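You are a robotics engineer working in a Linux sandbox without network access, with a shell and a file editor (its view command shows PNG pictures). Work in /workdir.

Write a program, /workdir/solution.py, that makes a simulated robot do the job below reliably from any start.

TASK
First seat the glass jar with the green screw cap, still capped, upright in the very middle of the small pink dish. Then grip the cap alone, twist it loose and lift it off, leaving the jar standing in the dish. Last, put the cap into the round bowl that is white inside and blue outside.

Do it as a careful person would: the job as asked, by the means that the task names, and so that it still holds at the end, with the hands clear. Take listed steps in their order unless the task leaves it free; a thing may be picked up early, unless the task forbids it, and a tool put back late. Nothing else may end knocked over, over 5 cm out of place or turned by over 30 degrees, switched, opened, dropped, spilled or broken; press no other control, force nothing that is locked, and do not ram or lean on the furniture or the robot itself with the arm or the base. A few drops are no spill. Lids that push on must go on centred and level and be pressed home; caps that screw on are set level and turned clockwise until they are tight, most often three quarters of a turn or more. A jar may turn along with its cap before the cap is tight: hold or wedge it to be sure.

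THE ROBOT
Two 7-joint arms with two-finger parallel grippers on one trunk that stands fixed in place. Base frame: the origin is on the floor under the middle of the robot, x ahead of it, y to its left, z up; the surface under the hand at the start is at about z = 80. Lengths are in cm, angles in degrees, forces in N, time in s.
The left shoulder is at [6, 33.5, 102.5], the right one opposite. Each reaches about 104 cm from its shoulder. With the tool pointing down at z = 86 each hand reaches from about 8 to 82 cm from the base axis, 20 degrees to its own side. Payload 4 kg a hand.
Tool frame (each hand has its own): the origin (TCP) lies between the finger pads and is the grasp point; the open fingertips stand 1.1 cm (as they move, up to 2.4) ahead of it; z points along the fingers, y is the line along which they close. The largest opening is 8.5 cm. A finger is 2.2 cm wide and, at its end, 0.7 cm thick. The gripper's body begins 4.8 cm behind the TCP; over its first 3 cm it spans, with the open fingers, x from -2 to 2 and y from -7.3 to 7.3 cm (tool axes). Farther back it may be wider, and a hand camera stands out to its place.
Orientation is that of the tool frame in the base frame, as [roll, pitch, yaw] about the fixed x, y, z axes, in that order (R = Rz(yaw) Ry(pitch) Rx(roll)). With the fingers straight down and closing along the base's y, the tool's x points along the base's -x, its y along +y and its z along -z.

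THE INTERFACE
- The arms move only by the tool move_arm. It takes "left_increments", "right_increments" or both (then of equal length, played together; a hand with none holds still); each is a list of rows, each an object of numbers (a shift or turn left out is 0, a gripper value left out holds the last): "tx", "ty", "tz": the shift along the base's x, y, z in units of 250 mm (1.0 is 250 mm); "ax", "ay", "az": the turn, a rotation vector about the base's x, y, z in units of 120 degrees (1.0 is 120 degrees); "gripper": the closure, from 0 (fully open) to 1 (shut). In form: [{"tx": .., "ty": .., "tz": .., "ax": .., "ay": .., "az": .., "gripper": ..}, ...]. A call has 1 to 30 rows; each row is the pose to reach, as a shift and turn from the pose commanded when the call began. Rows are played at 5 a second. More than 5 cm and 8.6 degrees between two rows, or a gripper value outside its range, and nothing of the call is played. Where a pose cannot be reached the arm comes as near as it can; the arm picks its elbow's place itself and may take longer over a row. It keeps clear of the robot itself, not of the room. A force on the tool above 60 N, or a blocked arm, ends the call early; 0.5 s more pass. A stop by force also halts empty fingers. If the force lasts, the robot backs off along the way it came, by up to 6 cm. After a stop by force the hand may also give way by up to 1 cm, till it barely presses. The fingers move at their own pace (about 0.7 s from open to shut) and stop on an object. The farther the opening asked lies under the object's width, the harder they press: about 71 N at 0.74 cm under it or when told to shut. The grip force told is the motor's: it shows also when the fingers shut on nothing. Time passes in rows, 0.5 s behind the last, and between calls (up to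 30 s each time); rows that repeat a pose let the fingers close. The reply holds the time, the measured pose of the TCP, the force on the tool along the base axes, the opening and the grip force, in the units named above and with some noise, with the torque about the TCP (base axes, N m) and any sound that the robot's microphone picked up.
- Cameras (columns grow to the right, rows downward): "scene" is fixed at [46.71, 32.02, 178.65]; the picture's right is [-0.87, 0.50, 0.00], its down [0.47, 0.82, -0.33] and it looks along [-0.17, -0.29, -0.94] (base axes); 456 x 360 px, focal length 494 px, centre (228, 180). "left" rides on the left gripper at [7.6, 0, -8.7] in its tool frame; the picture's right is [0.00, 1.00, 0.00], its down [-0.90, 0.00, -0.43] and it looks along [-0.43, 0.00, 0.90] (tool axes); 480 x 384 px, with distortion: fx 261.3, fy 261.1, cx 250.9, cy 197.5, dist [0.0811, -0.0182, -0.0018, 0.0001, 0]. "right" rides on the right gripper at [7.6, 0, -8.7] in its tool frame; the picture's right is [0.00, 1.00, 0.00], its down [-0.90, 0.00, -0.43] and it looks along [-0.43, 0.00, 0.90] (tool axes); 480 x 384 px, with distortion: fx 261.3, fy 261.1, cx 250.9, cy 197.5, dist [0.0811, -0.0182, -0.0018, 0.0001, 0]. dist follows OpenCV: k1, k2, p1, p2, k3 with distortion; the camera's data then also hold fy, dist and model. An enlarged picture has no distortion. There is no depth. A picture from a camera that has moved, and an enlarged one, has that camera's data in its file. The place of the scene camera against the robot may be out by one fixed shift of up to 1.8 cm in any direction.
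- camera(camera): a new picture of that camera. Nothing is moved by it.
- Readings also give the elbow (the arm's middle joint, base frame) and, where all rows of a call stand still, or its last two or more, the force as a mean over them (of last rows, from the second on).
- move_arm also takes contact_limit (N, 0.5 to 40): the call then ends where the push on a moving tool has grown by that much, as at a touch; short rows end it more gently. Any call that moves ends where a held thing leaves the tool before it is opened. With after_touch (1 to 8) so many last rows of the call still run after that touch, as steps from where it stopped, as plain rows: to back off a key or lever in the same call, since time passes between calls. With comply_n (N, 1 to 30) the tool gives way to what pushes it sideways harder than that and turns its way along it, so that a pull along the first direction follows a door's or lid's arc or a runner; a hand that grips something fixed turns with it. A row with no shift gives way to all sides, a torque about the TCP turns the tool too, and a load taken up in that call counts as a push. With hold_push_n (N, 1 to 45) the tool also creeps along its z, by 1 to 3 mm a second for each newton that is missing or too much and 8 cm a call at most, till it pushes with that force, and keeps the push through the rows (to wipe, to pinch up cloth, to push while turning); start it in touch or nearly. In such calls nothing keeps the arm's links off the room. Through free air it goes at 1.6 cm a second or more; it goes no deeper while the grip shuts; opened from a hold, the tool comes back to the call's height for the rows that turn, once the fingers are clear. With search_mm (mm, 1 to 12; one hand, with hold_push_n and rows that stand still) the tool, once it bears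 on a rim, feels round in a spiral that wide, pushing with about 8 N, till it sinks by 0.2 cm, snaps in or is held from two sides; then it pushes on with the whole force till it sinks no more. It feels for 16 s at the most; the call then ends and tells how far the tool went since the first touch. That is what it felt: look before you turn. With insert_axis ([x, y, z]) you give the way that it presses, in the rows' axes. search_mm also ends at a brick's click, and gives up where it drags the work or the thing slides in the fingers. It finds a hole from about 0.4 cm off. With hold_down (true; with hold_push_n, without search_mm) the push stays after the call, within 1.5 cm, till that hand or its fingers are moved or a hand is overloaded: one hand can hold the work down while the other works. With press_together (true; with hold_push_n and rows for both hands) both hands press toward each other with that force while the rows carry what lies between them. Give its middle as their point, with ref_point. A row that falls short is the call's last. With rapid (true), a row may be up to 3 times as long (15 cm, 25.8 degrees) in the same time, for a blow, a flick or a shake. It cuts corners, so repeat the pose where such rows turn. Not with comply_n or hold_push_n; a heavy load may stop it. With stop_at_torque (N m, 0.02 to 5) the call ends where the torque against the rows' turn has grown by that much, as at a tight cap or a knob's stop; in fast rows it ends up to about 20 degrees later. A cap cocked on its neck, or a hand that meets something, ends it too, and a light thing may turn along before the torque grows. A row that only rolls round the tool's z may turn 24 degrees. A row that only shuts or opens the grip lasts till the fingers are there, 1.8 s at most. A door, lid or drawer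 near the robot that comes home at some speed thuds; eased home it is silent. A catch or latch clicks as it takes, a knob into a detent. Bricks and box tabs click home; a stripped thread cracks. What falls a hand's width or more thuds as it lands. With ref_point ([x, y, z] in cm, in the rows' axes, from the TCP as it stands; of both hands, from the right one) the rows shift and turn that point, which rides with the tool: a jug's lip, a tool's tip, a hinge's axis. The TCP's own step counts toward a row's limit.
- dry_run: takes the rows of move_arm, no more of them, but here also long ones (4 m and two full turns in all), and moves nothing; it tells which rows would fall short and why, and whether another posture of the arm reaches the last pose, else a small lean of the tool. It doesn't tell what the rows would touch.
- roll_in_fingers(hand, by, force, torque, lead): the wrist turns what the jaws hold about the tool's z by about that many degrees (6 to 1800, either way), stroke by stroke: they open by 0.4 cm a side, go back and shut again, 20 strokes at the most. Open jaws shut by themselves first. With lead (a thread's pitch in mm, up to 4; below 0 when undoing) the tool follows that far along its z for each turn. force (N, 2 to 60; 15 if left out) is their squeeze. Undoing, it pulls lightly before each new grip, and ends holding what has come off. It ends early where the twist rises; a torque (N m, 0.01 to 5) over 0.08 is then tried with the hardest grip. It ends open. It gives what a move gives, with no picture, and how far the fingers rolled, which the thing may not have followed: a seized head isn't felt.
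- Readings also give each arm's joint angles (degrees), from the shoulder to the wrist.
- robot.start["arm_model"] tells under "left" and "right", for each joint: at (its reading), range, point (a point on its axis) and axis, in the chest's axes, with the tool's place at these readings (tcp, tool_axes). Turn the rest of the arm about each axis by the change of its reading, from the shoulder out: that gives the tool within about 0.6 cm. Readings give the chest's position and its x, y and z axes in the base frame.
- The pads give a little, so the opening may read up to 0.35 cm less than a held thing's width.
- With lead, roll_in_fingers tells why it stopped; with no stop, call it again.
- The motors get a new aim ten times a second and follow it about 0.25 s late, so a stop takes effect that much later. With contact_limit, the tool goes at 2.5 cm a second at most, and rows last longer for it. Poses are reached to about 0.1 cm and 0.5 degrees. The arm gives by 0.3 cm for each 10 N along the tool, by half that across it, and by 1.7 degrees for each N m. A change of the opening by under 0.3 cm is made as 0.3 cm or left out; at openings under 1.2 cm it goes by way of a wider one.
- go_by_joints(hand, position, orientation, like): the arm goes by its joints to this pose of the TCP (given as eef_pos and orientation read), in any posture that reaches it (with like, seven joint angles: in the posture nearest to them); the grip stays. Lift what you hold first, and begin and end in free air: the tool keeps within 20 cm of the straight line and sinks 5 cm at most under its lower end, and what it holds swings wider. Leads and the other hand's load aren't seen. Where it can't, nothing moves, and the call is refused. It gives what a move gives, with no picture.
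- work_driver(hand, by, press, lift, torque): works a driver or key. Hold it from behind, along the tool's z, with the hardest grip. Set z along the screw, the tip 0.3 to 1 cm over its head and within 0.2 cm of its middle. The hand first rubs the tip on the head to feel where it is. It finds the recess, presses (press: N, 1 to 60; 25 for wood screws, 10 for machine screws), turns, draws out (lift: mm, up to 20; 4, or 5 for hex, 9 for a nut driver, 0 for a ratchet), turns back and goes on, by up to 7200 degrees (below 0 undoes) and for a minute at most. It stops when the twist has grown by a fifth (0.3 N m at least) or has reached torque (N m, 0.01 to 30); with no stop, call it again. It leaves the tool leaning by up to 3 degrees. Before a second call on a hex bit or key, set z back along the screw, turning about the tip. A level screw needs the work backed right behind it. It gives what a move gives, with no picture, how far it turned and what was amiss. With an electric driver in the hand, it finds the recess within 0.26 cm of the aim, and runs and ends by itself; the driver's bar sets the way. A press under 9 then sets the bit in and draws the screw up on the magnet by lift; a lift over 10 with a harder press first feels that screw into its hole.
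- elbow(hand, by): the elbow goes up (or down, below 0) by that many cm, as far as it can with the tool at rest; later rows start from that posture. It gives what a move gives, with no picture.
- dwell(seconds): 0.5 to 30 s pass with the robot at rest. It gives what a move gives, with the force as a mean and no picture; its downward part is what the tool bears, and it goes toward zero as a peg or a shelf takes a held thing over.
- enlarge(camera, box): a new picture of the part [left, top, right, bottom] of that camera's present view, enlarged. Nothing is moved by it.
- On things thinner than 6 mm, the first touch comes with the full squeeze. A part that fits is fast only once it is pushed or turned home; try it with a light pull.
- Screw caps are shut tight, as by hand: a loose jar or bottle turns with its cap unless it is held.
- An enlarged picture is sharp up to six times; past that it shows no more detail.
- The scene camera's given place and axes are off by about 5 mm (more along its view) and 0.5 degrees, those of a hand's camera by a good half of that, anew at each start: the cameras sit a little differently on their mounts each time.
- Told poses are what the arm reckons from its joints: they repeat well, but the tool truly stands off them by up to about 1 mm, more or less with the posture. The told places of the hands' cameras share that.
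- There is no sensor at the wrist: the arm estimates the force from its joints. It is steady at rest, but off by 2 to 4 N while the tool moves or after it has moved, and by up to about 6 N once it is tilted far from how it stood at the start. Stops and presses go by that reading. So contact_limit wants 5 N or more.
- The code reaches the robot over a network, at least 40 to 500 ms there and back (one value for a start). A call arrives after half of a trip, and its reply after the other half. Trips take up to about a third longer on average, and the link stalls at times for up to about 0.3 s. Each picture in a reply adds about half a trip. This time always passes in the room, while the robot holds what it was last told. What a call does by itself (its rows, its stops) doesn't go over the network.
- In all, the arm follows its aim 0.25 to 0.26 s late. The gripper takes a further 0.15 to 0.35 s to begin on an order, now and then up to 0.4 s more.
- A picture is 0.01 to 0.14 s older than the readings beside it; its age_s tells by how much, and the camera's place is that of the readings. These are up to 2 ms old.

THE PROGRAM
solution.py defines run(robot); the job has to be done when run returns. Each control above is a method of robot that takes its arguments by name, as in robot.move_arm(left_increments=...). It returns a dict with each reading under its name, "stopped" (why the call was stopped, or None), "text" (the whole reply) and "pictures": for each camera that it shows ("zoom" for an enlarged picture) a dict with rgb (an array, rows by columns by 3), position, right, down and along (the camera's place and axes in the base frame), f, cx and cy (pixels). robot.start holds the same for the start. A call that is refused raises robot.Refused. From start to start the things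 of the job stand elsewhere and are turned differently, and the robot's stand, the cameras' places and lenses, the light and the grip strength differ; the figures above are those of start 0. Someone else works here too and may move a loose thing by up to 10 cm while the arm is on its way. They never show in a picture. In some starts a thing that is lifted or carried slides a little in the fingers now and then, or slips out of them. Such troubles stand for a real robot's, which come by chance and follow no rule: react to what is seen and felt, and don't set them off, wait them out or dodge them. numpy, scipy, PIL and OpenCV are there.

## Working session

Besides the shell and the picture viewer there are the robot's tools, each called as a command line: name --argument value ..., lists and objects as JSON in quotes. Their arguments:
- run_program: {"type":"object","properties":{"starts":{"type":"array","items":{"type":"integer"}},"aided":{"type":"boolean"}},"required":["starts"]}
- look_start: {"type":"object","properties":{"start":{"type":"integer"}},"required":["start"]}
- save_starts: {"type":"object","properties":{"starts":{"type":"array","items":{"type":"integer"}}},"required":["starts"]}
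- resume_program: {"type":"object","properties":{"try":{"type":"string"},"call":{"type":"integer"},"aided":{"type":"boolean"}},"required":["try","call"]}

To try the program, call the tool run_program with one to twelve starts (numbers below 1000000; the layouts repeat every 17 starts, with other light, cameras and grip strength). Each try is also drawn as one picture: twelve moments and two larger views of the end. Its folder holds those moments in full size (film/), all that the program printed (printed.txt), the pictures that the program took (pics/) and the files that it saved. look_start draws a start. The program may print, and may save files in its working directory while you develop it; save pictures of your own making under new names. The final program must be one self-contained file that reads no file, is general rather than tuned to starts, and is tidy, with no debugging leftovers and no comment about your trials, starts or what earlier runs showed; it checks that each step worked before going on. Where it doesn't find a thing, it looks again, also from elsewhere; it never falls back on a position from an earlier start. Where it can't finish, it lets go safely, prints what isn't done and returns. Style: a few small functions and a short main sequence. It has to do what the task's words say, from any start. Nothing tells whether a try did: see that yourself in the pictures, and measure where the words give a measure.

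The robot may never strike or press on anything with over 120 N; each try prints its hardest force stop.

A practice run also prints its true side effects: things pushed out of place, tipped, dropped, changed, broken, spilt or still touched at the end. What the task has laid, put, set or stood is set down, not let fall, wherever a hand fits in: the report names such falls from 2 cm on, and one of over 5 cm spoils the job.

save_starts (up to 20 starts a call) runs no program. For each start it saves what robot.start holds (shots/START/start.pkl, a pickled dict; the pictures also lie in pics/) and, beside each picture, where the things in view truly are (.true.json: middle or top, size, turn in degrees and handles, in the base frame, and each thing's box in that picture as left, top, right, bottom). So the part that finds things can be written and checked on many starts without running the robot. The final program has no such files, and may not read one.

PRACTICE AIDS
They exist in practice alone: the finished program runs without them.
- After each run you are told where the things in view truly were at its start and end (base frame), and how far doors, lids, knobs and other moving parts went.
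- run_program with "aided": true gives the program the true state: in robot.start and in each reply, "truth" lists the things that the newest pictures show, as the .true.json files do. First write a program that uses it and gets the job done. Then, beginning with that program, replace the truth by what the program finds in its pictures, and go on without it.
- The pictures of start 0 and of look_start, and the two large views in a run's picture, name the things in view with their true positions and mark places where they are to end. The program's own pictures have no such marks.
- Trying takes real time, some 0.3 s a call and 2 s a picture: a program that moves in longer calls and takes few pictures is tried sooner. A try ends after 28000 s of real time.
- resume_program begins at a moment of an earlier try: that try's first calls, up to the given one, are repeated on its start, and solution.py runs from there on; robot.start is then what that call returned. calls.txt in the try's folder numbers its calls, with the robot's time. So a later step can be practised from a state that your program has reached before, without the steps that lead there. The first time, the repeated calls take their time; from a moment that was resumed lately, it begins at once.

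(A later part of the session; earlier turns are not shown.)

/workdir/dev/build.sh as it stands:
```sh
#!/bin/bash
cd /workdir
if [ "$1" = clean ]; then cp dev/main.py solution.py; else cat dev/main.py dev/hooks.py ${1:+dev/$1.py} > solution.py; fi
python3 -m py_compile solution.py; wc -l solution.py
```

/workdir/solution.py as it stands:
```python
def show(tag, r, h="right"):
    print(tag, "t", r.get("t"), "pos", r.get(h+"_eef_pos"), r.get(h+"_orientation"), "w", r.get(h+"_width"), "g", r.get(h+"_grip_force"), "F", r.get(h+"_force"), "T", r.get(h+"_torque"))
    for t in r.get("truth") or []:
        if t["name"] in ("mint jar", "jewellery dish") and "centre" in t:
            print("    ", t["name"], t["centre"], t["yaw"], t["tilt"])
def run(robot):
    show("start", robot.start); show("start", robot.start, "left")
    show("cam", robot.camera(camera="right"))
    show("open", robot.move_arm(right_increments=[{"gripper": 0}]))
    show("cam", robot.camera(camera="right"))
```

```bash
cd /workdir && cat dev/hooks.py; sed -n 60,100p runs/051_start3014/calls.txt | tr '\n' ';'
```

```text
# ======== DEBUG HOOKS
import functools as _ft, traceback as _tb
np.set_printoptions(precision=2, suppress=True, linewidth=250)
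_LOG = open('log.txt', 'w')
_N = [0]; _T = {}
def _log(*a): print(*a, file=_LOG, flush=True)
def _truth():
    out = []
    for t in _T.get('truth', []):
        if t['name'] in ('mint jar', 'lid', 'jewellery dish', 'cereal bowl') and 'centre' in t:
            out.append('%s %s y%s t%s' % (t['name'].split()[-1], t['centre'], t.get('yaw'), t.get('tilt')))
    return ' | '.join(out)
class _Robot:
    def __init__(s, r): s._r = r; s.start = r.start; s.Refused = r.Refused
    def __getattr__(s, name):
        def call(**k):
            _N[0] += 1
            try: r = getattr(s._r, name)(**k)
            except s._r.Refused as e:
                _log('  #%d REFUSED' % _N[0], name, e); raise
            if 'truth' in r: _T['truth'] = r['truth']
            if name == 'camera':
                _log('  #%d cam' % _N[0], k['camera'], 'TRUE', _truth())
            elif 'left_eef_pos' in r:
                h = k.get('hand') or ('left' if 'left_increments' in k else 'right')
                n = len(k.get(h + '_increments', []))
                extra = [l for l in r['text'].split('\n') if any(w in l.lower() for w in ('sound', 'heard', 'short', 'microphone'))]
                _log('  #%d' % _N[0], name[:4], h[0], n, 't', r['t'], r[h + '_eef_pos'], r[h + '_orientation'], 'F', r[h + '_force'], 'Tz', r[h + '_torque'][2], 'w', r[h + '_width'],
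                     'q', [round(q) for q in r[h + '_joint angles']], 'e', [round(q) for q in r[h + '_elbow']], r['stopped'] or '', extra or '')
            return r
        return call
def _wrap(name, enter):
    f = globals()[name]
    @_ft.wraps(f)
    def g(*a, **k):
        if enter: _log(name.upper(), *[x.name if hasattr(x, 'name') else x for x in a if not isinstance(x, (list, dict))])
        try: r = f(*a, **k)
        except Setback as e:
            _log('!! SETBACK in', name, e); raise
        if name == 'find': _log('     find', a[1].name, round(float(a[2]), 2), '->', r)
        if name == 'calibrate': _log('     mount', a[0].mount_error[:3], np.degrees(a[0].mount_error[3:]))
        return r
    globals()[name] = g
_wrap('find', False)
for _n in "calibrate grip_cap carry centre_over_dish lower_into_dish take_cap_off check_jar seat_jar hold_jar release_jar unscrew put_cap_in_bowl centre_over_bowl set_aside stand_up search fetch_cap seat_and_hold_jar".split():
    if _n in globals(): _wrap(_n, True)
_run = run
def run(robot):
    try: _run(_Robot(robot))
    except Exception:
        _log(_tb.format_exc()); print(_tb.format_exc()[-600:])
60 145.3 s move_arm;61 147.5 s move_arm;62 152.4 s move_arm;63 156.9 s move_arm;64 158.0 s elbow;65 158.4 s camera;66 160.0 s move_arm;67 165.3 s move_arm;68 167.2 s move_arm;69 169.4 s move_arm;70 173.5 s move_arm;71 174.9 s move_arm;72 176.4 s move_arm;73 177.9 s move_arm;74 180.0 s move_arm;75 183.5 s move_arm;76 185.7 s move_arm;77 188.3 s move_arm;78 189.8 s move_arm;79 191.3 s move_arm;80 192.9 s move_arm;81 194.3 s move_arm;82 197.1 s move_arm;83 199.3 s move_arm;84 202.0 s move_arm;85 203.5 s move_arm;86 205.0 s move_arm;87 206.4 s move_arm;88 208.0 s move_arm;89 210.7 s move_arm;90 212.9 s move_arm;91 215.5 s move_arm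;92 217.0 s move_arm;93 218.5 s move_arm;94 219.9 s move_arm;95 221.5 s move_arm;96 224.0 s move_arm;97 225.5 s move_arm;98 228.1 s move_arm;99 230.1 s move_arm;100 232.8 s move_arm;
```

```bash
cd /workdir && cmp dev/main.py dev/solution_051.py && echo "main.py is the 051 version" && ls runs | tail -4 && dev/build.sh
```

```text
main.py is the 051 version
051_start3020
052_start3018
053_start3018
054_start3014
876 solution.py
```

run_program --starts '[3014,3012,3016,3020]' --aided true

```text
start 3014: the program ran to its end; ended at 284 s after 120 calls; force stops 0; side effects: none; picture: runs/055_start3014/film.png
truly, at the start (base frame, cm): mint jar middle [47.9, 7.2, 85.4], turned 65.0 degrees; jewellery dish top [53.6, 19.2, 80.3], turned 86.0 degrees; lid middle [47.9, 7.2, 90.4], turned 65.0 degrees; cereal bowl top [36.7, -7.9, 80.8], turned 8.0 degrees; calculator divide key middle [43.7, 37.9, 82.4], slid to -0.0 (shut 0.0, open 0.2); calculator times key middle [40.5, 37.9, 82.4], slid to -0.0 (shut 0.0, open 0.2); jewellery dish middle [53.6, 19.2, 80.9], turned 86.0 degrees; arcade game left button middle [38.5, -27.0, 88.2], slid to -0.0 (shut 0.0, open 0.3); arcade game middle [47.5, -37.0, 101.3], turned -90.0 degrees; calculator minus key middle [37.3, 37.9, 82.4], slid to -0.0 (shut 0.0, open 0.2); calculator nine key middle [43.7, 41.3, 82.4], slid to -0.0 (shut 0.0, open 0.2); calculator six key middle [40.5, 41.3, 82.4], slid to -0.0 (shut 0.0, open 0.2); calculator plus key middle [34.1, 37.9, 82.4], slid to -0.0 (shut 0.0, open 0.2); calculator three key middle [37.3, 41.3, 82.4], slid to -0.0 (shut 0.0, open 0.2); cereal bowl middle [36.7, -7.9, 83.4], turned 8.0 degrees; arcade game right button middle [38.5, -31.5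, 88.2], slid to -0.0 (shut 0.0, open 0.3)
truly, at the end (base frame, cm): mint jar middle [53.6, 19.3, 85.8], turned 150.0 degrees; lid middle [36.9, -8.1, 81.5], turned -21.0 degrees; cereal bowl top [36.7, -7.9, 80.8], turned 8.0 degrees; arcade game start button middle [38.5, -39.0, 88.2], slid to -0.0 (shut 0.0, open 0.3); arcade game right button middle [38.5, -31.5, 88.2], slid to -0.0 (shut 0.0, open 0.3); arcade game middle [47.5, -37.0, 101.3], turned -90.0 degrees; arcade game fire button middle [38.5, -46.5, 88.2], slid to -0.0 (shut 0.0, open 0.3); arcade game left button middle [38.5, -27.0, 88.2], slid to -0.0 (shut 0.0, open 0.3); arcade game switch middle [32.0, -47.0, 83.7], turned to -0.0 degrees (shut 0.0, open 50.0); calculator equals key middle [34.1, 41.3, 82.4], slid to -0.0 (shut 0.0, open 0.2); calculator zero key middle [34.1, 44.7, 82.4], slid to -0.0 (shut 0.0, open 0.2); calculator plus key middle [34.1, 37.9, 82.4], slid to -0.0 (shut 0.0, open 0.2); calculator clear key middle [34.1, 48.1, 82.4], slid to -0.0 (shut 0.0, open 0.2); calculator three key middle [37.3, 41.3, 82.4], slid to -0.0 (shut 0.0, open 0.2); calculator two key middle [37.3, 44.7, 82.4], slid to -0.0 (shut 0.0, open 0.2); calculator minus key middle [37.3, 37.9, 82.4], slid to -0.0 (shut 0.0, open 0.2)
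truly, parts that move: calculator divide key slides from 0 (shut) to 2 (open) mm: -0 at the start, -0 to -0 on the way, -0 at the end; calculator times key slides from 0 (shut) to 2 (open) mm: -0 at the start, -0 to -0 on the way, -0 at the end; arcade game left button slides from 0 (shut) to 3 (open) mm: -0 at the start, -0 to -0 on the way, -0 at the end; calculator minus key slides from 0 (shut) to 2 (open) mm: -0 at the start, -0 to -0 on the way, -0 at the end; calculator nine key slides from 0 (shut) to 2 (open) mm: -0 at the start, -0 to -0 on the way, -0 at the end; calculator six key slides from 0 (shut) to 2 (open) mm: -0 at the start, -0 to -0 on the way, -0 at the end; calculator plus key slides from 0 (shut) to 2 (open) mm: -0 at the start, -0 to -0 on the way, -0 at the end; calculator three key slides from 0 (shut) to 2 (open) mm: -0 at the start, -0 to -0 on the way, -0 at the end
Done: the open jar stands in the dish and its cap lies in the bowl.

start 3012: the program ran to its end; ended at 264 s after 149 calls; force stops 0; side effects: none; picture: runs/055_start3012/film.png
truly, at the start (base frame, cm): mint jar middle [44.8, 13.7, 85.4], turned 43.0 degrees; jewellery dish top [26.2, 22.1, 80.3], turned -172.0 degrees; lid middle [44.8, 13.7, 90.4], turned 43.0 degrees; cereal bowl top [50.4, -10.0, 80.8], turned 180.0 degrees; calculator divide key middle [38.7, 32.9, 82.4], slid to -0.0 (shut 0.0, open 0.2); calculator nine key middle [38.7, 36.3, 82.4], slid to -0.0 (shut 0.0, open 0.2); cereal bowl middle [50.4, -10.0, 83.4], turned 180.0 degrees; calculator times key middle [35.5, 32.9, 82.4], slid to -0.0 (shut 0.0, open 0.2); calculator six key middle [35.5, 36.3, 82.4], slid to -0.0 (shut 0.0, open 0.2); calculator eight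 key middle [38.7, 39.7, 82.4], slid to -0.0 (shut 0.0, open 0.2); calculator minus key middle [32.3, 32.9, 82.4], slid to -0.0 (shut 0.0, open 0.2); calculator middle [37.0, 38.0, 81.1], turned -90.0 degrees; calculator five key middle [35.5, 39.7, 82.4], slid to -0.0 (shut 0.0, open 0.2); calculator three key middle [32.3, 36.3, 82.4], slid to -0.0 (shut 0.0, open 0.2); calculator seven key middle [38.7, 43.1, 82.4], slid to -0.0 (shut 0.0, open 0.2); calculator plus key middle [29.1, 32.9, 82.4], slid to -0.0 (shut 0.0, open 0.2)
truly, at the end (base frame, cm): mint jar middle [26.0, 22.3, 85.8], turned 55.0 degrees; lid middle [50.2, -10.0, 81.5], turned 28.0 degrees; cereal bowl top [50.4, -10.0, 80.8], turned 180.0 degrees; arcade game middle [42.5, -42.0, 101.3], turned -90.0 degrees; arcade game right button middle [33.5, -36.5, 88.2], slid to -0.0 (shut 0.0, open 0.3); arcade game left button middle [33.5, -32.0, 88.2], slid to -0.0 (shut 0.0, open 0.3); arcade game start button middle [33.5, -44.0, 88.2], slid to -0.0 (shut 0.0, open 0.3); arcade game fire button middle [33.5, -51.5, 88.2], slid to -0.0 (shut 0.0, open 0.3); calculator clear key middle [29.1, 43.1, 82.4], slid to -0.0 (shut 0.0, open 0.2); calculator zero key middle [29.1, 39.7, 82.4], slid to -0.0 (shut 0.0, open 0.2); calculator equals key middle [29.1, 36.3, 82.4], slid to -0.0 (shut 0.0, open 0.2); calculator one key middle [32.3, 43.1, 82.4], slid to -0.0 (shut 0.0, open 0.2); calculator two key middle [32.3, 39.7, 82.4], slid to -0.0 (shut 0.0, open 0.2); calculator three key middle [32.3, 36.3, 82.4], slid to -0.0 (shut 0.0, open 0.2); calculator plus key middle [29.1, 32.9, 82.4], slid to -0.0 (shut 0.0, open 0.2); arcade game switch middle [27.0, -52.0, 83.7], turned to -0.0 degrees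 (shut 0.0, open 50.0)
truly, parts that move: calculator divide key slides from 0 (shut) to 2 (open) mm: -0 at the start, -0 to -0 on the way, -0 at the end; calculator nine key slides from 0 (shut) to 2 (open) mm: -0 at the start, -0 to -0 on the way, -0 at the end; calculator times key slides from 0 (shut) to 2 (open) mm: -0 at the start, -0 to -0 on the way, -0 at the end; calculator six key slides from 0 (shut) to 2 (open) mm: -0 at the start, -0 to -0 on the way, -0 at the end; calculator eight key slides from 0 (shut) to 2 (open) mm: -0 at the start, -0 to -0 on the way, -0 at the end; calculator minus key slides from 0 (shut) to 2 (open) mm: -0 at the start, -0 to -0 on the way, -0 at the end; calculator five key slides from 0 (shut) to 2 (open) mm: -0 at the start, -0 to -0 on the way, -0 at the end; calculator three key slides from 0 (shut) to 2 (open) mm: -0 at the start, -0 to -0 on the way, -0 at the end
Trying again: stopped in row 4 (left hand): the held thing left the tool; the commanded pose is now the measured one
Done: the open jar stands in the dish and its cap lies in the bowl.

start 3016: the program ran to its end; ended at 249 s after 120 calls; force stops 0; side effects: none; picture: runs/055_start3016/film.png
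truly, at the start (base frame, cm): mint jar middle [25.7, -12.1, 85.4], turned 116.0 degrees; jewellery dish top [38.8, 16.9, 80.3], turned -47.0 degrees; lid middle [25.7, -12.1, 90.4], turned 116.0 degrees; cereal bowl top [45.6, -11.0, 80.8], turned -117.0 degrees; arcade game left button middle [33.5, -32.0, 88.2], slid to -0.0 (shut 0.0, open 0.3); arcade game middle [42.5, -42.0, 101.3], turned -90.0 degrees; arcade game right button middle [33.5, -36.5, 88.2], slid to -0.0 (shut 0.0, open 0.3); arcade game start button middle [33.5, -44.0, 88.2], slid to -0.0 (shut 0.0, open 0.3); jewellery dish middle [38.8, 16.9, 80.9], turned -47.0 degrees; cereal bowl middle [45.6, -11.0, 83.4], turned -117.0 degrees; arcade game fire button middle [33.5, -51.5, 88.2], slid to -0.0 (shut 0.0, open 0.3); calculator times key middle [35.5, 32.9, 82.4], slid to -0.0 (shut 0.0, open 0.2); calculator divide key middle [38.7, 32.9, 82.4], slid to -0.0 (shut 0.0, open 0.2); calculator minus key middle [32.3, 32.9, 82.4], slid to -0.0 (shut 0.0, open 0.2); calculator plus key middle [29.1, 32.9, 82.4], slid to -0.0 (shut 0.0, open 0.2); calculator six key middle [35.5, 36.3, 82.4], slid to -0.0 (shut 0.0, open 0.2)
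truly, at the end (base frame, cm): mint jar middle [38.9, 16.8, 85.8], turned -143.0 degrees; lid middle [45.7, -11.1, 81.5], turned 161.0 degrees; cereal bowl top [45.6, -11.1, 80.8], turned -117.0 degrees; arcade game middle [42.5, -42.0, 101.3], turned -90.0 degrees; arcade game right button middle [33.5, -36.5, 88.2], slid to -0.0 (shut 0.0, open 0.3); arcade game left button middle [33.5, -32.0, 88.2], slid to -0.0 (shut 0.0, open 0.3); arcade game start button middle [33.5, -44.0, 88.2], slid to -0.0 (shut 0.0, open 0.3); arcade game fire button middle [33.5, -51.5, 88.2], slid to -0.0 (shut 0.0, open 0.3); calculator clear key middle [29.1, 43.1, 82.4], slid to -0.0 (shut 0.0, open 0.2); calculator zero key middle [29.1, 39.7, 82.4], slid to -0.0 (shut 0.0, open 0.2); calculator equals key middle [29.1, 36.3, 82.4], slid to -0.0 (shut 0.0, open 0.2); calculator one key middle [32.3, 43.1, 82.4], slid to -0.0 (shut 0.0, open 0.2); calculator two key middle [32.3, 39.7, 82.4], slid to -0.0 (shut 0.0, open 0.2); calculator three key middle [32.3, 36.3, 82.4], slid to -0.0 (shut 0.0, open 0.2); calculator plus key middle [29.1, 32.9, 82.4], slid to -0.0 (shut 0.0, open 0.2); arcade game switch middle [27.0, -52.0, 83.7], turned to -0.0 degrees (shut 0.0, open 50.0)
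truly, parts that move: arcade game left button slides from 0 (shut) to 3 (open) mm: -0 at the start, -0 to -0 on the way, -0 at the end; arcade game right button slides from 0 (shut) to 3 (open) mm: -0 at the start, -0 to -0 on the way, -0 at the end; arcade game start button slides from 0 (shut) to 3 (open) mm: -0 at the start, -0 to -0 on the way, -0 at the end; arcade game fire button slides from 0 (shut) to 3 (open) mm: -0 at the start, -0 to -0 on the way, -0 at the end; calculator times key slides from 0 (shut) to 2 (open) mm: -0 at the start, -0 to -0 on the way, -0 at the end; calculator divide key slides from 0 (shut) to 2 (open) mm: -0 at the start, -0 to -0 on the way, -0 at the end; calculator minus key slides from 0 (shut) to 2 (open) mm: -0 at the start, -0 to -0 on the way, -0 at the end; calculator plus key slides from 0 (shut) to 2 (open) mm: -0 at the start, -0 to -0 on the way, -0 at the end
Done: the open jar stands in the dish and its cap lies in the bowl.

start 3020: the program ran to its end; ended at 255 s after 117 calls; force stops 0; side effects: none; picture: runs/055_start3020/film.png
truly, at the start (base frame, cm): mint jar middle [53.2, 5.8, 85.4], turned 174.0 degrees; jewellery dish top [44.0, 19.6, 80.3], turned -10.0 degrees; lid middle [53.2, 5.8, 90.4], turned 174.0 degrees; cereal bowl top [34.4, 1.8, 80.8], turned 20.0 degrees; arcade game left button middle [38.5, -32.0, 88.2], slid to -0.0 (shut 0.0, open 0.3); cereal bowl middle [34.4, 1.8, 83.4], turned 20.0 degrees; arcade game right button middle [38.5, -36.5, 88.2], slid to -0.0 (shut 0.0, open 0.3); calculator divide key middle [43.7, 32.9, 82.4], slid to -0.0 (shut 0.0, open 0.2); calculator times key middle [40.5, 32.9, 82.4], slid to -0.0 (shut 0.0, open 0.2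); calculator nine key middle [43.7, 36.3, 82.4], slid to -0.0 (shut 0.0, open 0.2); calculator six key middle [40.5, 36.3, 82.4], slid to -0.0 (shut 0.0, open 0.2); arcade game middle [47.5, -42.0, 101.3], turned -90.0 degrees; calculator minus key middle [37.3, 32.9, 82.4], slid to -0.0 (shut 0.0, open 0.2); calculator eight key middle [43.7, 39.7, 82.4], slid to -0.0 (shut 0.0, open 0.2); calculator three key middle [37.3, 36.3, 82.4], slid to -0.0 (shut 0.0, open 0.2); calculator five key middle [40.5, 39.7, 82.4], slid to -0.0 (shut 0.0, open 0.2)
truly, at the end (base frame, cm): mint jar middle [44.1, 19.5, 85.8], turned 174.0 degrees; lid middle [34.5, 1.7, 81.5], turned 110.0 degrees; cereal bowl top [34.4, 1.7, 80.8], turned 19.0 degrees; arcade game right button middle [38.5, -36.5, 88.2], slid to -0.0 (shut 0.0, open 0.3); arcade game left button middle [38.5, -32.0, 88.2], slid to -0.0 (shut 0.0, open 0.3); arcade game start button middle [38.5, -44.0, 88.2], slid to -0.0 (shut 0.0, open 0.3); arcade game middle [47.5, -42.0, 101.3], turned -90.0 degrees; arcade game fire button middle [38.5, -51.5, 88.2], slid to -0.0 (shut 0.0, open 0.3); calculator clear key middle [34.1, 43.1, 82.4], slid to -0.0 (shut 0.0, open 0.2); calculator zero key middle [34.1, 39.7, 82.4], slid to -0.0 (shut 0.0, open 0.2); calculator equals key middle [34.1, 36.3, 82.4], slid to -0.0 (shut 0.0, open 0.2); arcade game switch middle [32.0, -52.0, 83.7], turned to -0.0 degrees (shut 0.0, open 50.0); calculator one key middle [37.3, 43.1, 82.4], slid to -0.0 (shut 0.0, open 0.2); calculator two key middle [37.3, 39.7, 82.4], slid to -0.0 (shut 0.0, open 0.2); calculator plus key middle [34.1, 32.9, 82.4], slid to -0.0 (shut 0.0, open 0.2); calculator three key middle [37.3, 36.3,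 82.4], slid to -0.0 (shut 0.0, open 0.2)
truly, parts that move: arcade game left button slides from 0 (shut) to 3 (open) mm: -0 at the start, -0 to -0 on the way, -0 at the end; arcade game right button slides from 0 (shut) to 3 (open) mm: -0 at the start, -0 to -0 on the way, -0 at the end; calculator divide key slides from 0 (shut) to 2 (open) mm: -0 at the start, -0 to -0 on the way, -0 at the end; calculator times key slides from 0 (shut) to 2 (open) mm: -0 at the start, -0 to -0 on the way, -0 at the end; calculator nine key slides from 0 (shut) to 2 (open) mm: -0 at the start, -0 to -0 on the way, -0 at the end; calculator six key slides from 0 (shut) to 2 (open) mm: -0 at the start, -0 to -0 on the way, -0 at the end; calculator minus key slides from 0 (shut) to 2 (open) mm: -0 at the start, -0 to -0 on the way, -0 at the end; calculator eight key slides from 0 (shut) to 2 (open) mm: -0 at the start, -0 to -0 on the way, -0 at the end
Done: the open jar stands in the dish and its cap lies in the bowl.
```

```bash
cd /workdir && for s in 3014 3016 3020; do echo == $s; sed -n '/^HOLD_JAR/,/^PUT_CAP/p' runs/055_start$s/log.txt | sed 's/ q \[.*e \[[^]]*\]//' | cut -c1-190; done | head -150; echo; grep -n -B12 -A30 SETBACK runs/055_start3012/log.txt | sed 's/ q \[.*e \[[^]]*\]//' | cut -c1-220 | head -70
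```

```text
== 3014
HOLD_JAR right [53.58 19.35 91.5   0.  ] 44
  #56 move r 8 t 131.0 [43.72, 9.88, 106.8] [-179.3, -70.6, 43.3] F [-1.0, -2.3, 0.0] Tz 0.09 w 8.53  
  #57 cam right TRUE jar [53.6, 19.3, 85.8] y151.0 t0 | lid [53.6, 19.3, 90.8] y151.0 t0 | dish [53.6, 19.2, 80.9] y86.0 t0 | bowl [36.7, -7.9, 83.4] y8.0 t0
     find cap 91.5 -> [53.64 19.51 91.5   0.  ]
  #58 move r 5 t 140.0 [47.77, 13.75, 88.68] [-179.8, -69.7, 43.8] F [-1.7, -2.4, 1.0] Tz -0.05 w 8.53  
  #59 cam right TRUE jar [53.6, 19.3, 85.8] y151.0 t0 | lid [53.6, 19.3, 90.8] y151.0 t0 | dish [53.6, 19.2, 80.9] y86.0 t0 | bowl [36.7, -7.9, 83.4] y8.0 t0
     find cap 91.5 -> [53.33 19.28 91.5   0.  ]
  #60 move r 9 t 144.7 [53.35, 19.03, 85.96] [179.5, -70.0, 44.4] F [-2.9, -3.2, -1.2] Tz 0.07 w 8.53  
  #61 move r 1 t 146.9 [53.31, 19.04, 86.03] [179.6, -70.1, 44.3] F [-3.2, -3.6, -0.9] Tz 0.11 w 6.97  
TAKE_CAP_OFF left [53.58 19.35 91.5   0.  ] right
  #62 move l 20 t 151.8 [31.39, 30.0, 113.25] [179.6, 0.4, -88.1] F [-1.0, -0.3, 3.0] Tz 0.02 w 8.49  
  #63 move l 14 t 156.2 [53.48, 19.48, 102.97] [-179.6, -0.1, -136.1] F [0.8, -0.1, 2.0] Tz -0.08 w 8.49  
  #64 elbo l 0 t 157.3 [53.48, 19.47, 102.97] [-179.6, -0.1, -136.1] F [0.8, -0.2, 2.0] Tz -0.09 w 8.49  
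  #65 cam left TRUE jar [53.6, 19.3, 85.8] y150.0 t0 | lid [53.6, 19.3, 90.8] y150.0 t0 | dish [53.6, 19.2, 80.9] y86.0 t0
     find open jar 89.7 -> None
     find cap 91.5 -> [53.66 19.33 91.5  -0.  ]
  #66 move l 1 t 160.2 [53.52, 19.35, 102.97] [-179.7, -0.1, -136.1] F [0.4, 0.5, 2.4] Tz -0.1 w 7.69  
  #67 move l 12 t 165.5 [53.67, 19.32, 91.96] [179.9, -0.3, -136.1] F [-0.2, -2.5, 1.5] Tz -0.04 w 7.69  
UNSCREW left [  53.66   19.33   92.   -136.1    90.  ]
  #68 move l 5 t 167.4 [53.66, 19.32, 92.01] [-179.9, 0.3, -172.4] F [-0.8, -0.8, 1.6] Tz -0.09 w 7.69  
  #69 move l 1 t 169.5 [53.67, 19.37, 92.06] [-179.8, 0.3, -172.3] F [0.0, -3.8, 1.7] Tz -0.09 w 6.11  
  #70 move l 16 t 173.7 [53.64, 19.37, 92.16] [-179.7, 0.2, -100.3] F [-2.3, -0.4, 4.6] Tz 0.01 w 6.11  
  #71 move l 3 t 175.1 [53.64, 19.41, 92.31] [-179.7, 0.2, -100.4] F [-1.8, -2.2, -3.7] Tz 0.0 w 6.11  
  #72 move l 3 t 176.6 [53.66, 19.41, 92.73] [-179.6, 0.4, -100.3] F [1.4, -1.8, -10.1] Tz -0.01 w 6.11  
  #73 move l 3 t 178.0 [53.67, 19.35, 92.16] [-179.8, 0.1, -100.4] F [0.7, -1.5, -0.6] Tz -0.06 w 6.11  
  #74 move l 1 t 179.5 [53.68, 19.36, 92.17] [-179.8, 0.0, -100.3] F [0.3, 0.4, 2.5] Tz -0.06 w 7.69  
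  #75 move l 9 t 182.2 [53.6, 19.45, 92.05] [179.9, 0.4, -171.9] F [0.8, -0.6, 2.7] Tz -0.07 w 7.69  
  #76 move l 1 t 184.2 [53.64, 19.34, 92.13] [-179.9, 0.4, -171.9] F [0.6, -3.1, 4.3] Tz -0.09 w 6.11  
  #77 move l 9 t 186.8 [53.62, 19.34, 92.2] [-180.0, 0.3, -99.9] F [-1.2, -3.1, 5.0] Tz -0.01 w 6.11  
  #78 move l 3 t 188.3 [53.61, 19.36, 92.36] [-179.9, 0.3, -100.1] F [1.1, -1.7, -4.3] Tz 0.02 w 6.11  
  #79 move l 3 t 189.8 [53.67, 19.38, 92.74] [-179.8, 0.4, -100.0] F [0.8, 0.8, -9.5] Tz 0.12 w 6.11  
  #80 move l 3 t 191.3 [53.68, 19.35, 92.22] [180.0, 0.1, -100.0] F [-0.9, -3.5, -0.2] Tz -0.02 w 6.11  
  #81 move l 1 t 192.9 [53.67, 19.38, 92.23] [180.0, 0.1, -100.0] F [-0.9, -0.2, 0.8] Tz 0.05 w 7.69  
  #82 move l 9 t 195.6 [53.62, 19.36, 92.09] [179.7, 0.1, -172.1] F [-0.3, -0.4, 1.8] Tz -0.06 w 7.69  
  #83 move l 1 t 197.7 [53.62, 19.33, 92.08] [180.0, 0.1, -172.0] F [1.2, -2.0, 0.7] Tz -0.09 w 6.04  
  #84 move l 9 t 200.3 [53.62, 19.33, 92.17] [179.9, 0.0, -100.0] F [1.4, -1.2, 5.2] Tz -0.03 w 6.04  
  #85 move l 3 t 201.9 [53.59, 19.37, 92.33] [180.0, -0.1, -100.2] F [2.1, -2.4, -5.0] Tz 0.03 w 6.04  
  #86 move l 3 t 203.3 [53.61, 19.39, 92.7] [-179.9, 0.1, -100.1] F [1.5, -1.6, -8.7] Tz -0.04 w 6.04  
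  #87 move l 3 t 204.8 [53.61, 19.33, 92.17] [179.9, -0.2, -100.2] F [2.7, -3.8, -0.4] Tz 0.1 w 6.04  
  #88 move l 1 t 206.3 [53.62, 19.33, 92.19] [179.7, 0.2, -100.2] F [0.5, -0.8, 2.8] Tz -0.05 w 7.72  
  #89 move l 9 t 209.0 [53.6, 19.38, 92.06] [-179.8, 0.0, -172.0] F [0.7, -0.9, 1.8] Tz 0.08 w 7.72  
  #90 move l 1 t 211.3 [53.58, 19.34, 92.16] [-179.6, 0.0, -172.0] F [1.6, -3.2, 2.3] Tz -0.01 w 6.04  
  #91 move l 9 t 214.0 [53.6, 19.33, 92.21] [-179.8, -0.1, -99.9] F [1.6, -2.3, 4.4] Tz -0.01 w 6.04  
  #92 move l 3 t 215.5 [53.54, 19.35, 92.65] [-179.8, -0.1, -100.1] F [-0.1, -1.0, 2.7] Tz 0.0 w 6.04  
  #93 move l 3 t 217.0 [53.56, 19.32, 93.16] [-179.8, -0.2, -100.1] F [1.6, -1.9, 1.5] Tz -0.06 w 6.04  
  #94 move l 3 t 218.4 [53.59, 19.36, 93.67] [-179.8, -0.2, -100.1] F [-0.5, -0.9, 1.3] Tz -0.03 w 6.04  
  #95 move l 3 t 219.9 [53.54, 19.35, 94.16] [-179.8, -0.2, -100.1] F [-1.0, -1.6, 1.3] Tz -0.06 w 6.04  
  #96 move l 8 t 222.5 [53.58, 19.38, 96.21] [-179.9, -0.1, -135.9] F [0.8, -0.6, 0.5] Tz -0.06 w 6.04  
RELEASE_JAR right [53.58 19.35 91.5   0.  ]
  #97 move r 1 t 224.0 [53.31, 19.04, 86.01] [179.8, -70.2, 44.1] F [-1.6, -2.5, -0.4] Tz 0.14 w 8.53  
  #98 move r 9 t 226.7 [47.84, 13.82, 88.73] [179.8, -70.2, 44.1] F [0.5, -2.4, -1.1] Tz 0.2 w 8.53  
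  #99 move r 5 t 228.7 [43.68, 9.85, 106.75] [-179.6, -69.7, 43.6] F [0.7, -2.5, -1.5] Tz 0.27 w 8.53  
  #100 move r 8 t 231.3 [33.58, 5.81, 132.04] [149.6, -89.7, 85.2] F [-1.1, -2.8, -2.5] Tz 0.02 w 8.53  
  #101 go_b r 0 t 238.3 [17.47, -17.15, 116.01] [-179.8, -0.3, 54.9] F [1.0, 0.0, -1.7] Tz -0.11 w 8.53  
  #102 move r 15 t 242.1 [25.57, -37.72, 115.98] [-179.8, 0.4, -12.0] F [1.8, 0.1, -0.9] Tz -0.06 w 8.53  
PUT_CAP_IN_BOWL left
== 3016
HOLD_JAR left [38.84 16.83 91.5   0.  ] -78
  #57 move l 20 t 114.3 [38.01, 29.84, 107.88] [179.8, -71.1, -72.6] F [3.3, -2.9, -3.1] Tz -0.28 w 8.53  
  #58 move l 1 t 115.2 [36.05, 30.13, 106.79] [-179.9, -70.0, -78.2] F [3.2, -1.9, -2.7] Tz -0.43 w 8.53  
  #59 cam left TRUE jar [38.8, 16.8, 85.8] y-143.0 t0 | lid [38.8, 16.8, 90.8] y-143.0 t0
     find cap 91.5 -> [38.89 17.09 91.5   0.  ]
  #60 move l 5 t 123.7 [37.18, 24.58, 88.67] [179.9, -70.1, -78.2] F [3.4, -0.9, -1.0] Tz -0.36 w 8.53  
  #61 cam left TRUE jar [38.8, 16.8, 85.8] y-143.0 t0 | lid [38.8, 16.8, 90.8] y-143.0 t0 | dish [38.8, 16.9, 80.9] y-47.0 t0
     find cap 91.5 -> [38.9  16.86 91.5   0.  ]
  #62 move l 9 t 127.8 [38.78, 17.33, 85.99] [179.2, -69.6, -77.0] F [2.7, -1.1, -1.4] Tz -0.33 w 8.53  
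  #63 move l 1 t 129.7 [38.79, 17.32, 86.0] [179.3, -69.6, -77.2] F [2.5, -0.4, -1.6] Tz -0.3 w 7.11  
TAKE_CAP_OFF right [38.84 16.83 91.5   0.  ] left
  #64 move r 20 t 134.4 [21.76, -9.91, 114.33] [179.9, 0.0, 74.7] F [-0.6, -0.4, 0.0] Tz 0.07 w 8.53  
  #65 move r 13 t 137.7 [38.91, 16.77, 103.0] [-179.9, 0.3, 102.0] F [0.6, -0.7, -1.2] Tz -0.03 w 8.53  
  #66 elbo r 0 t 138.7 [38.92, 16.76, 103.0] [-179.9, -0.1, 102.0] F [1.0, -1.1, -1.7] Tz -0.02 w 8.53  
  #67 cam right TRUE jar [38.9, 16.8, 85.8] y-143.0 t0 | lid [38.9, 16.8, 90.8] y-143.0 t0 | dish [38.8, 16.9, 80.9] y-47.0 t0
     find open jar 89.7 -> None
     find cap 91.5 -> [38.62 16.76 90.61  0.  ]
  #68 cam right TRUE jar [38.9, 16.8, 85.8] y-143.0 t0 | lid [38.9, 16.8, 90.8] y-143.0 t0 | dish [38.8, 16.9, 80.9] y-47.0 t0
     find cap 91.5 -> [38.84 16.83 91.5  -0.  ]
  #69 move r 1 t 140.5 [38.92, 16.76, 103.02] [-179.9, -0.1, 102.0] F [0.9, -1.2, -1.7] Tz -0.01 w 7.72  
  #70 move r 12 t 145.5 [38.81, 16.81, 91.94] [-179.8, 0.0, 102.0] F [1.8, -0.6, 0.5] Tz 0.1 w 7.72  
UNSCREW right [ 38.84  16.83  92.   102.    90.  ]
  #71 move r 5 t 147.4 [38.85, 16.83, 92.03] [179.9, 0.2, 66.1] F [0.9, 0.5, -0.6] Tz -0.04 w 7.72  
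  #72 move r 1 t 149.7 [38.92, 16.84, 92.09] [179.7, 0.2, 65.9] F [1.8, -0.8, 0.2] Tz -0.03 w 6.05  
  #73 move r 16 t 153.6 [38.86, 16.83, 92.16] [179.7, 0.3, 137.7] F [1.5, -1.1, -1.9] Tz 0.07 w 6.05  
  #74 move r 3 t 154.9 [38.82, 16.83, 92.28] [179.8, 0.5, 137.7] F [2.5, -1.0, -9.0] Tz 0.12 w 6.05  
  #75 move r 3 t 156.1 [38.84, 16.85, 92.17] [179.7, 0.3, 137.7] F [1.5, -1.5, -4.9] Tz 0.07 w 6.05  
  #76 move r 1 t 157.4 [38.83, 16.88, 92.22] [179.8, 0.3, 138.2] F [0.5, -0.6, -1.1] Tz 0.09 w 7.72  
  #77 move r 9 t 159.9 [38.87, 16.81, 92.06] [-179.8, 0.0, 65.6] F [-0.1, -0.5, -1.7] Tz 0.05 w 7.72  
  #78 move r 1 t 161.8 [38.92, 16.79, 92.1] [180.0, -0.1, 65.6] F [-0.2, -0.6, 1.0] Tz 0.06 w 6.09  
  #79 move r 9 t 164.3 [38.86, 16.81, 92.2] [-180.0, 0.1, 137.9] F [0.6, 0.3, 1.2] Tz -0.12 w 6.09  
  #80 move r 3 t 165.6 [38.89, 16.79, 92.29] [-179.9, 0.1, 137.8] F [0.1, 0.3, -7.1] Tz -0.13 w 6.09  
  #81 move r 3 t 166.8 [38.88, 16.81, 92.19] [180.0, 0.1, 137.7] F [0.0, -0.2, -2.8] Tz -0.1 w 6.09  
  #82 move r 1 t 168.3 [38.88, 16.81, 92.21] [180.0, 0.1, 137.7] F [0.2, 0.3, -1.1] Tz 0.0 w 7.65  
  #83 move r 9 t 170.9 [38.88, 16.76, 92.1] [179.9, -0.3, 66.2] F [-0.1, 0.1, -1.1] Tz 0.11 w 7.65  
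  #84 move r 1 t 172.9 [38.9, 16.79, 92.14] [179.7, -0.3, 66.2] F [0.7, -2.1, 1.4] Tz 0.15 w 6.12  
  #85 move r 9 t 175.5 [38.87, 16.8, 92.2] [179.8, -0.2, 138.2] F [0.6, -0.6, 2.2] Tz -0.06 w 6.12  
  #86 move r 3 t 176.7 [38.85, 16.76, 92.31] [-180.0, -0.2, 138.0] F [3.0, 0.5, -8.4] Tz -0.02 w 6.12  
  #87 move r 3 t 178.0 [38.9, 16.81, 92.21] [179.8, -0.3, 138.0] F [1.7, -0.3, -3.4] Tz 0.05 w 6.12  
  #88 move r 1 t 179.4 [38.9, 16.81, 92.22] [179.8, -0.3, 138.0] F [1.7, 0.2, -1.7] Tz 0.03 w 7.68  
  #89 move r 9 t 181.9 [38.81, 16.84, 92.15] [-179.8, -0.1, 66.1] F [0.9, -0.2, 0.6] Tz 0.06 w 7.68  
  #90 move r 1 t 183.8 [38.87, 16.8, 92.15] [179.9, 0.0, 66.1] F [2.3, -1.9, 2.5] Tz 0.07 w 6.09  
  #91 move r 9 t 186.3 [38.82, 16.85, 92.2] [-179.8, 0.1, 138.4] F [1.3, -1.0, 2.4] Tz 0.0 w 6.09  
  #92 move r 3 t 187.6 [38.8, 16.83, 92.68] [-179.8, 0.2, 138.2] F [0.9, -0.4, -1.4] Tz -0.07 w 6.09  
  #93 move r 3 t 188.9 [38.81, 16.82, 93.13] [-179.8, 0.2, 138.2] F [0.2, 0.1, -1.2] Tz 0.01 w 6.09  
  #94 move r 3 t 190.2 [38.79, 16.81, 93.64] [-179.8, 0.2, 138.2] F [0.4, 0.4, -1.9] Tz -0.1 w 6.09  
  #95 move r 3 t 191.5 [38.81, 16.81, 94.2] [-179.9, 0.2, 138.2] F [0.0, 0.6, -1.9] Tz -0.08 w 6.09  
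  #96 move r 8 t 193.7 [38.79, 16.83, 96.14] [-179.8, 0.0, 102.0] F [-0.3, 0.5, -2.0] Tz -0.07 w 6.05  
RELEASE_JAR left [38.84 16.83 91.5   0.  ]
  #97 move l 1 t 195.0 [38.78, 17.33, 86.02] [179.5, -69.7, -77.3] F [2.4, -2.0, -1.4] Tz -0.3 w 8.53  
  #98 move l 9 t 197.4 [37.14, 24.63, 88.64] [-179.6, -70.0, -78.1] F [3.8, -3.1, -2.2] Tz -0.46 w 8.53  
  #99 move l 5 t 199.2 [35.97, 30.16, 106.87] [-179.8, -69.9, -78.0] F [1.1, -1.7, -1.6] Tz -0.08 w 8.53  
  #100 move l 20 t 203.9 [50.91, 52.24, 130.7] [157.6, -89.3, 42.5] F [4.6, -0.8, -3.0] Tz 0.13 w 8.53  
  #101 move l 1 t 204.9 [49.45, 53.72, 132.05] [-91.8, -89.6, -63.1] F [4.3, -2.0, -1.3] Tz 0.22 w 8.53  
  #102 go_b l 0 t 211.6 [24.12, 41.94, 116.01] [-179.8, -0.1, 25.0] F [0.7, -1.4, -0.3] Tz 0.02 w 8.53  
  #103 move l 1 t 212.5 [24.13, 41.94, 115.99] [179.7, -0.1, 25.0] F [0.8, -1.7, -0.6] Tz 0.05 w 8.53  
PUT_CAP_IN_BOWL right
== 3020
HOLD_JAR left [44.17 19.53 91.5   0.  ] -66
  #55 move l 19 t 116.4 [38.55, 31.94, 106.74] [179.2, -70.3, -65.2] F [-1.3, 0.3, -0.5] Tz 0.09 w 8.52  
  #56 cam left TRUE jar [44.2, 19.5, 85.8] y174.0 t0 | lid [44.2, 19.5, 90.8] y174.0 t0
     find cap 91.5 -> [44.06 19.97 91.5  -0.  ]
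  #57 move l 5 t 125.0 [40.96, 26.87, 88.68] [-179.6, -69.7, -66.5] F [-0.5, 0.1, -1.2] Tz -0.09 w 8.52  
  #58 cam left TRUE jar [44.2, 19.5, 85.8] y174.0 t0 | lid [44.2, 19.5, 90.8] y174.0 t0 | dish [44.0, 19.6, 80.9] y-10.0 t0
     find cap 91.5 -> [44.07 19.75 91.5   0.  ]
  #59 move l 9 t 129.4 [43.95, 19.94, 85.97] [-179.5, -70.2, -66.7] F [-2.6, -0.3, -1.3] Tz 0.27 w 8.52  
  #60 move l 1 t 131.4 [43.98, 19.98, 86.02] [-179.4, -70.2, -66.7] F [-3.3, -0.1, -0.4] Tz 0.3 w 7.15  
TAKE_CAP_OFF right [44.17 19.53 91.5   0.  ] left
  #61 move r 20 t 136.2 [22.51, -10.28, 114.67] [-179.7, 0.1, 74.9] F [-1.3, -0.6, 0.0] Tz 0.01 w 8.52  
  #62 move r 16 t 140.5 [44.17, 19.52, 103.02] [179.7, -0.2, 113.6] F [0.1, -0.6, 0.4] Tz -0.02 w 8.52  
  #63 elbo r 0 t 141.5 [44.15, 19.5, 103.03] [179.7, -0.2, 113.7] F [-0.1, -0.8, 0.2] Tz -0.03 w 8.52  
  #64 cam right TRUE jar [44.1, 19.5, 85.8] y174.0 t0 | lid [44.1, 19.5, 90.8] y174.0 t0 | dish [44.0, 19.6, 80.9] y-10.0 t0
     find open jar 89.7 -> None
     find cap 91.5 -> [44.04 19.52 91.88 -0.  ]
  #65 cam right TRUE jar [44.1, 19.5, 85.8] y174.0 t0 | lid [44.1, 19.5, 90.8] y174.0 t0 | dish [44.0, 19.6, 80.9] y-10.0 t0
     find cap 91.5 -> [44.17 19.53 91.5   0.  ]
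  #66 move r 1 t 143.6 [44.15, 19.5, 103.02] [179.7, -0.2, 113.7] F [0.3, -0.5, 0.2] Tz -0.04 w 7.72  
  #67 move r 12 t 148.8 [44.16, 19.45, 91.9] [179.8, -0.2, 113.6] F [-0.3, 0.6, 1.1] Tz -0.04 w 7.72  
UNSCREW right [ 44.17  19.53  92.   113.7   90.  ]
  #68 move r 5 t 150.5 [44.17, 19.6, 92.02] [-179.7, 0.3, 77.6] F [0.7, -1.3, 1.2] Tz -0.16 w 7.72  
  #69 move r 1 t 152.6 [44.21, 19.61, 92.11] [-180.0, 0.3, 77.6] F [1.5, -2.7, 1.4] Tz 0.02 w 6.08  
  #70 move r 16 t 156.5 [44.16, 19.59, 92.18] [-179.8, 0.3, 149.8] F [-2.1, -1.7, 3.7] Tz -0.11 w 6.08  
  #71 move r 3 t 157.8 [44.18, 19.55, 92.26] [-179.7, 0.3, 149.9] F [-1.4, -2.9, -4.3] Tz -0.16 w 6.08  
  #72 move r 3 t 159.2 [44.14, 19.52, 92.53] [-179.6, 0.5, 149.8] F [-1.4, -1.8, -11.0] Tz -0.29 w 6.08  
  #73 move r 3 t 160.5 [44.15, 19.59, 92.18] [-179.7, 0.3, 149.9] F [-1.2, -1.9, -2.5] Tz -0.02 w 6.08  
  #74 move r 1 t 162.1 [44.18, 19.63, 92.22] [-179.7, 0.3, 149.8] F [0.2, -1.3, 0.8] Tz -0.36 w 7.63  
  #75 move r 9 t 164.7 [44.12, 19.55, 92.14] [179.8, -0.3, 77.4] F [-0.9, -1.1, 0.7] Tz 0.05 w 7.63  
  #76 move r 1 t 166.7 [44.2, 19.58, 92.13] [179.6, -0.1, 77.4] F [0.5, -3.3, 2.4] Tz -0.15 w 6.12  
  #77 move r 9 t 169.3 [44.16, 19.55, 92.19] [180.0, 0.0, 149.5] F [0.9, -1.2, 3.7] Tz -0.13 w 6.12  
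  #78 move r 3 t 170.6 [44.15, 19.5, 92.28] [180.0, 0.1, 149.5] F [1.3, -0.4, -7.4] Tz -0.06 w 6.12  
  #79 move r 3 t 171.9 [44.18, 19.55, 92.2] [179.9, 0.0, 149.5] F [0.1, -2.5, -1.8] Tz -0.08 w 6.12  
  #80 move r 1 t 173.3 [44.18, 19.56, 92.21] [179.9, 0.0, 149.5] F [0.3, -1.2, 0.0] Tz -0.02 w 7.68  

52-  #31 move l 1 t 55.4 [44.72, 13.75, 103.08] [179.9, -0.3, 180.0] F [-0.6, 0.2, -1.8] Tz -0.23 w 8.53  
53-  #32 move l 2 t 58.3 [44.75, 13.8, 97.05] [179.9, -0.3, 180.0] F [-0.5, -0.8, -0.2] Tz -0.07 w 8.53  
54-  #33 cam left TRUE jar [44.8, 13.7, 85.4] y43.0 t0 | lid [44.8, 13.7, 90.4] y43.0 t0 | dish [26.2, 22.1, 80.9] y-172.0 t0 | bowl [50.4, -10.0, 83.4] y180.0 t0
55-     find cap 91.1 -> [44.81 13.73 91.1   0.  ]
56-  #34 move l 1 t 59.2 [44.85, 13.73, 97.1] [-179.7, -0.1, 179.9] F [-0.6, 0.6, -1.8] Tz -0.21 w 8.53  
57-  #35 move l 2 t 62.8 [44.86, 13.6, 91.39] [-179.7, -0.1, 179.9] F [-1.2, -0.1, -1.4] Tz -0.14 w 8.53  
58-  #36 cam left TRUE jar [44.8, 13.7, 85.4] y43.0 t0 | lid [44.8, 13.7, 90.4] y43.0 t0 | dish [26.2, 22.1, 80.9] y-172.0 t0 | bowl [50.4, -10.0, 83.4] y180.0 t0
59-     find cap 91.1 -> [44.85 13.71 91.1  -0.  ]
60-  #37 move l 1 t 64.7 [44.84, 13.7, 91.41] [-179.9, -0.5, 179.9] F [-1.6, 0.9, -0.9] Tz -0.12 w 6.13  
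61-CENTRE_OVER_DISH left
62-CARRY left [  26.18   22.17   94.7  -172.48   90.  ] [ 50.63 -10.22  86.8   -0.  ]
63-  #38 move l 4 t 66.1 [44.83, 13.63, 94.67] [-179.9, -0.3, 179.9] F [-1.5, -0.5, -2.4] Tz -0.22 w 2.05 stopped in row 4 (left hand): the held thing left the tool; the commanded pose is now the measured one 
64:!! SETBACK in carry stopped in row 4 (left hand): the held thing left the tool; the commanded pose is now the measured one
65:!! SETBACK in centre_over_dish stopped in row 4 (left hand): the held thing left the tool; the commanded pose is now the measured one
66:!! SETBACK in seat_jar stopped in row 4 (left hand): the held thing left the tool; the commanded pose is now the measured one
67-SEAT_JAR left
68-SET_ASIDE left
69-  #39 move l 1 t 67.8 [44.82, 13.63, 94.67] [-179.9, -0.3, 179.9] F [-1.2, -0.5, -2.3] Tz -0.21 w 7.24  
70-  #40 move l 5 t 69.5 [44.82, 13.65, 102.99] [-179.8, -0.2, -180.0] F [0.1, -0.5, -2.1] Tz -0.25 w 7.24  
71-  #41 move l 1 t 70.6 [44.83, 13.65, 102.99] [-179.8, -0.2, -180.0] F [-0.4, -0.3, -1.6] Tz -0.24 w 8.53  
72-  #42 move l 5 t 72.3 [29.99, 4.92, 112.04] [179.7, -0.1, -180.0] F [0.3, 0.5, -1.9] Tz -0.31 w 8.53  
73-SEARCH left cap 91.1
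74-  #43 cam left TRUE jar [44.9, 13.6, 85.4] y45.0 t0 | lid [44.9, 13.6, 90.4] y45.0 t0 | dish [26.2, 22.1, 80.9] y-172.0 t0 | bowl [50.4, -10.0, 83.4] y180.0 t0
75-     find cap 91.1 -> [44.92 13.7  91.1  -0.  ]
76-SEARCH left dish 81.8
77-  #44 cam left TRUE jar [44.9, 13.6, 85.4] y45.0 t0 | lid [44.9, 13.6, 90.4] y45.0 t0 | dish [26.2, 22.1, 80.9] y-172.0 t0 | bowl [50.4, -10.0, 83.4] y180.0 t0
78-     find dish 81.8 -> [26.18 22.26 81.8   7.91]
79-SEARCH left bowl 86.8
80-  #45 cam left TRUE jar [44.9, 13.6, 85.4] y45.0 t0 | lid [44.9, 13.6, 90.4] y45.0 t0 | dish [26.2, 22.1, 80.9] y-172.0 t0 | bowl [50.4, -10.0, 83.4] y180.0 t0
81-     find bowl 86.8 -> [ 50.68 -10.24  86.8   -0.  ]
82-  #46 move l 7 t 75.5 [26.14, 22.38, 102.89] [-179.5, 0.0, -172.1] F [0.2, -1.0, -1.5] Tz -0.07 w 8.53  
83-  #47 cam left TRUE jar [44.9, 13.6, 85.4] y45.0 t0 | lid [44.9, 13.6, 90.4] y45.0 t0 | dish [26.2, 22.1, 80.9] y-172.0 t0
84-     find dish 81.8 -> [26.15 22.21 81.8   7.58]
85-  #48 move l 7 t 77.8 [44.99, 13.61, 103.05] [179.5, 0.0, -180.0] F [-1.4, 0.5, -0.3] Tz -0.23 w 8.53  
86-GRIP_CAP left [44.92 13.7  91.1  -0.  ]
87-  #49 cam left TRUE jar [44.9, 13.6, 85.4] y45.0 t0 | lid [44.9, 13.6, 90.4] y45.0 t0 | dish [26.2, 22.1, 80.9] y-172.0 t0 | bowl [50.4, -10.0, 83.4] y180.0 t0
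88-     find cap 91.1 -> [44.94 13.68 91.1  -0.  ]
89-  #50 move l 1 t 78.7 [44.91, 13.69, 103.05] [-180.0, -0.1, 180.0] F [0.5, -1.1, -0.2] Tz -0.17 w 8.53  
90-  #51 move l 2 t 81.6 [44.92, 13.7, 97.14] [-179.9, 0.2, 180.0] F [-1.0, -0.2, 1.6] Tz 0.11 w 8.53  
91-  #52 cam left TRUE jar [44.9, 13.6, 85.4] y45.0 t0 | lid [44.9, 13.6, 90.4] y45.0 t0 | dish [26.2, 22.1, 80.9] y-172.0 t0 | bowl [50.4, -10.0, 83.4] y180.0 t0
92-     find cap 91.1 -> [44.92 13.65 91.1  -0.  ]
93-  #53 move l 1 t 82.5 [44.95, 13.58, 97.11] [-180.0, -0.2, -180.0] F [-0.8, 0.0, -0.8] Tz 0.02 w 8.53  
94-  #54 move l 2 t 85.3 [44.96, 13.7, 91.41] [-179.9, 0.1, 180.0] F [0.1, 0.2, -0.3] Tz -0.12 w 8.53  
95-  #55 cam left TRUE jar [44.9, 13.6, 85.4] y45.0 t0 | lid [44.9, 13.6, 90.4] y45.0 t0 | dish [26.2, 22.1, 80.9] y-172.0 t0 | bowl [50.4, -10.0, 83.4] y180.0 t0
96-     find cap 91.1 -> [45.01 13.64 91.1  -0.  ]
```

```bash
cd /workdir && cat > solution.py <<'EOF'
def run(robot):
    r = robot.start
    for h in ("left", "right"):
        print(h, "t", r.get("t"), "pos", r.get(h+"_eef_pos"), r.get(h+"_orientation"), "w", r.get(h+"_width"), "g", r.get(h+"_grip_force"), "F", r.get(h+"_force"))
    for t in robot.camera(camera="right").get("truth") or []:
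        if t["name"] in ("mint jar", "jewellery dish", "lid") and "centre" in t:
            print("    ", t["name"], t["centre"], t["yaw"], t["tilt"])
EOF
```

```text
(no output)
```

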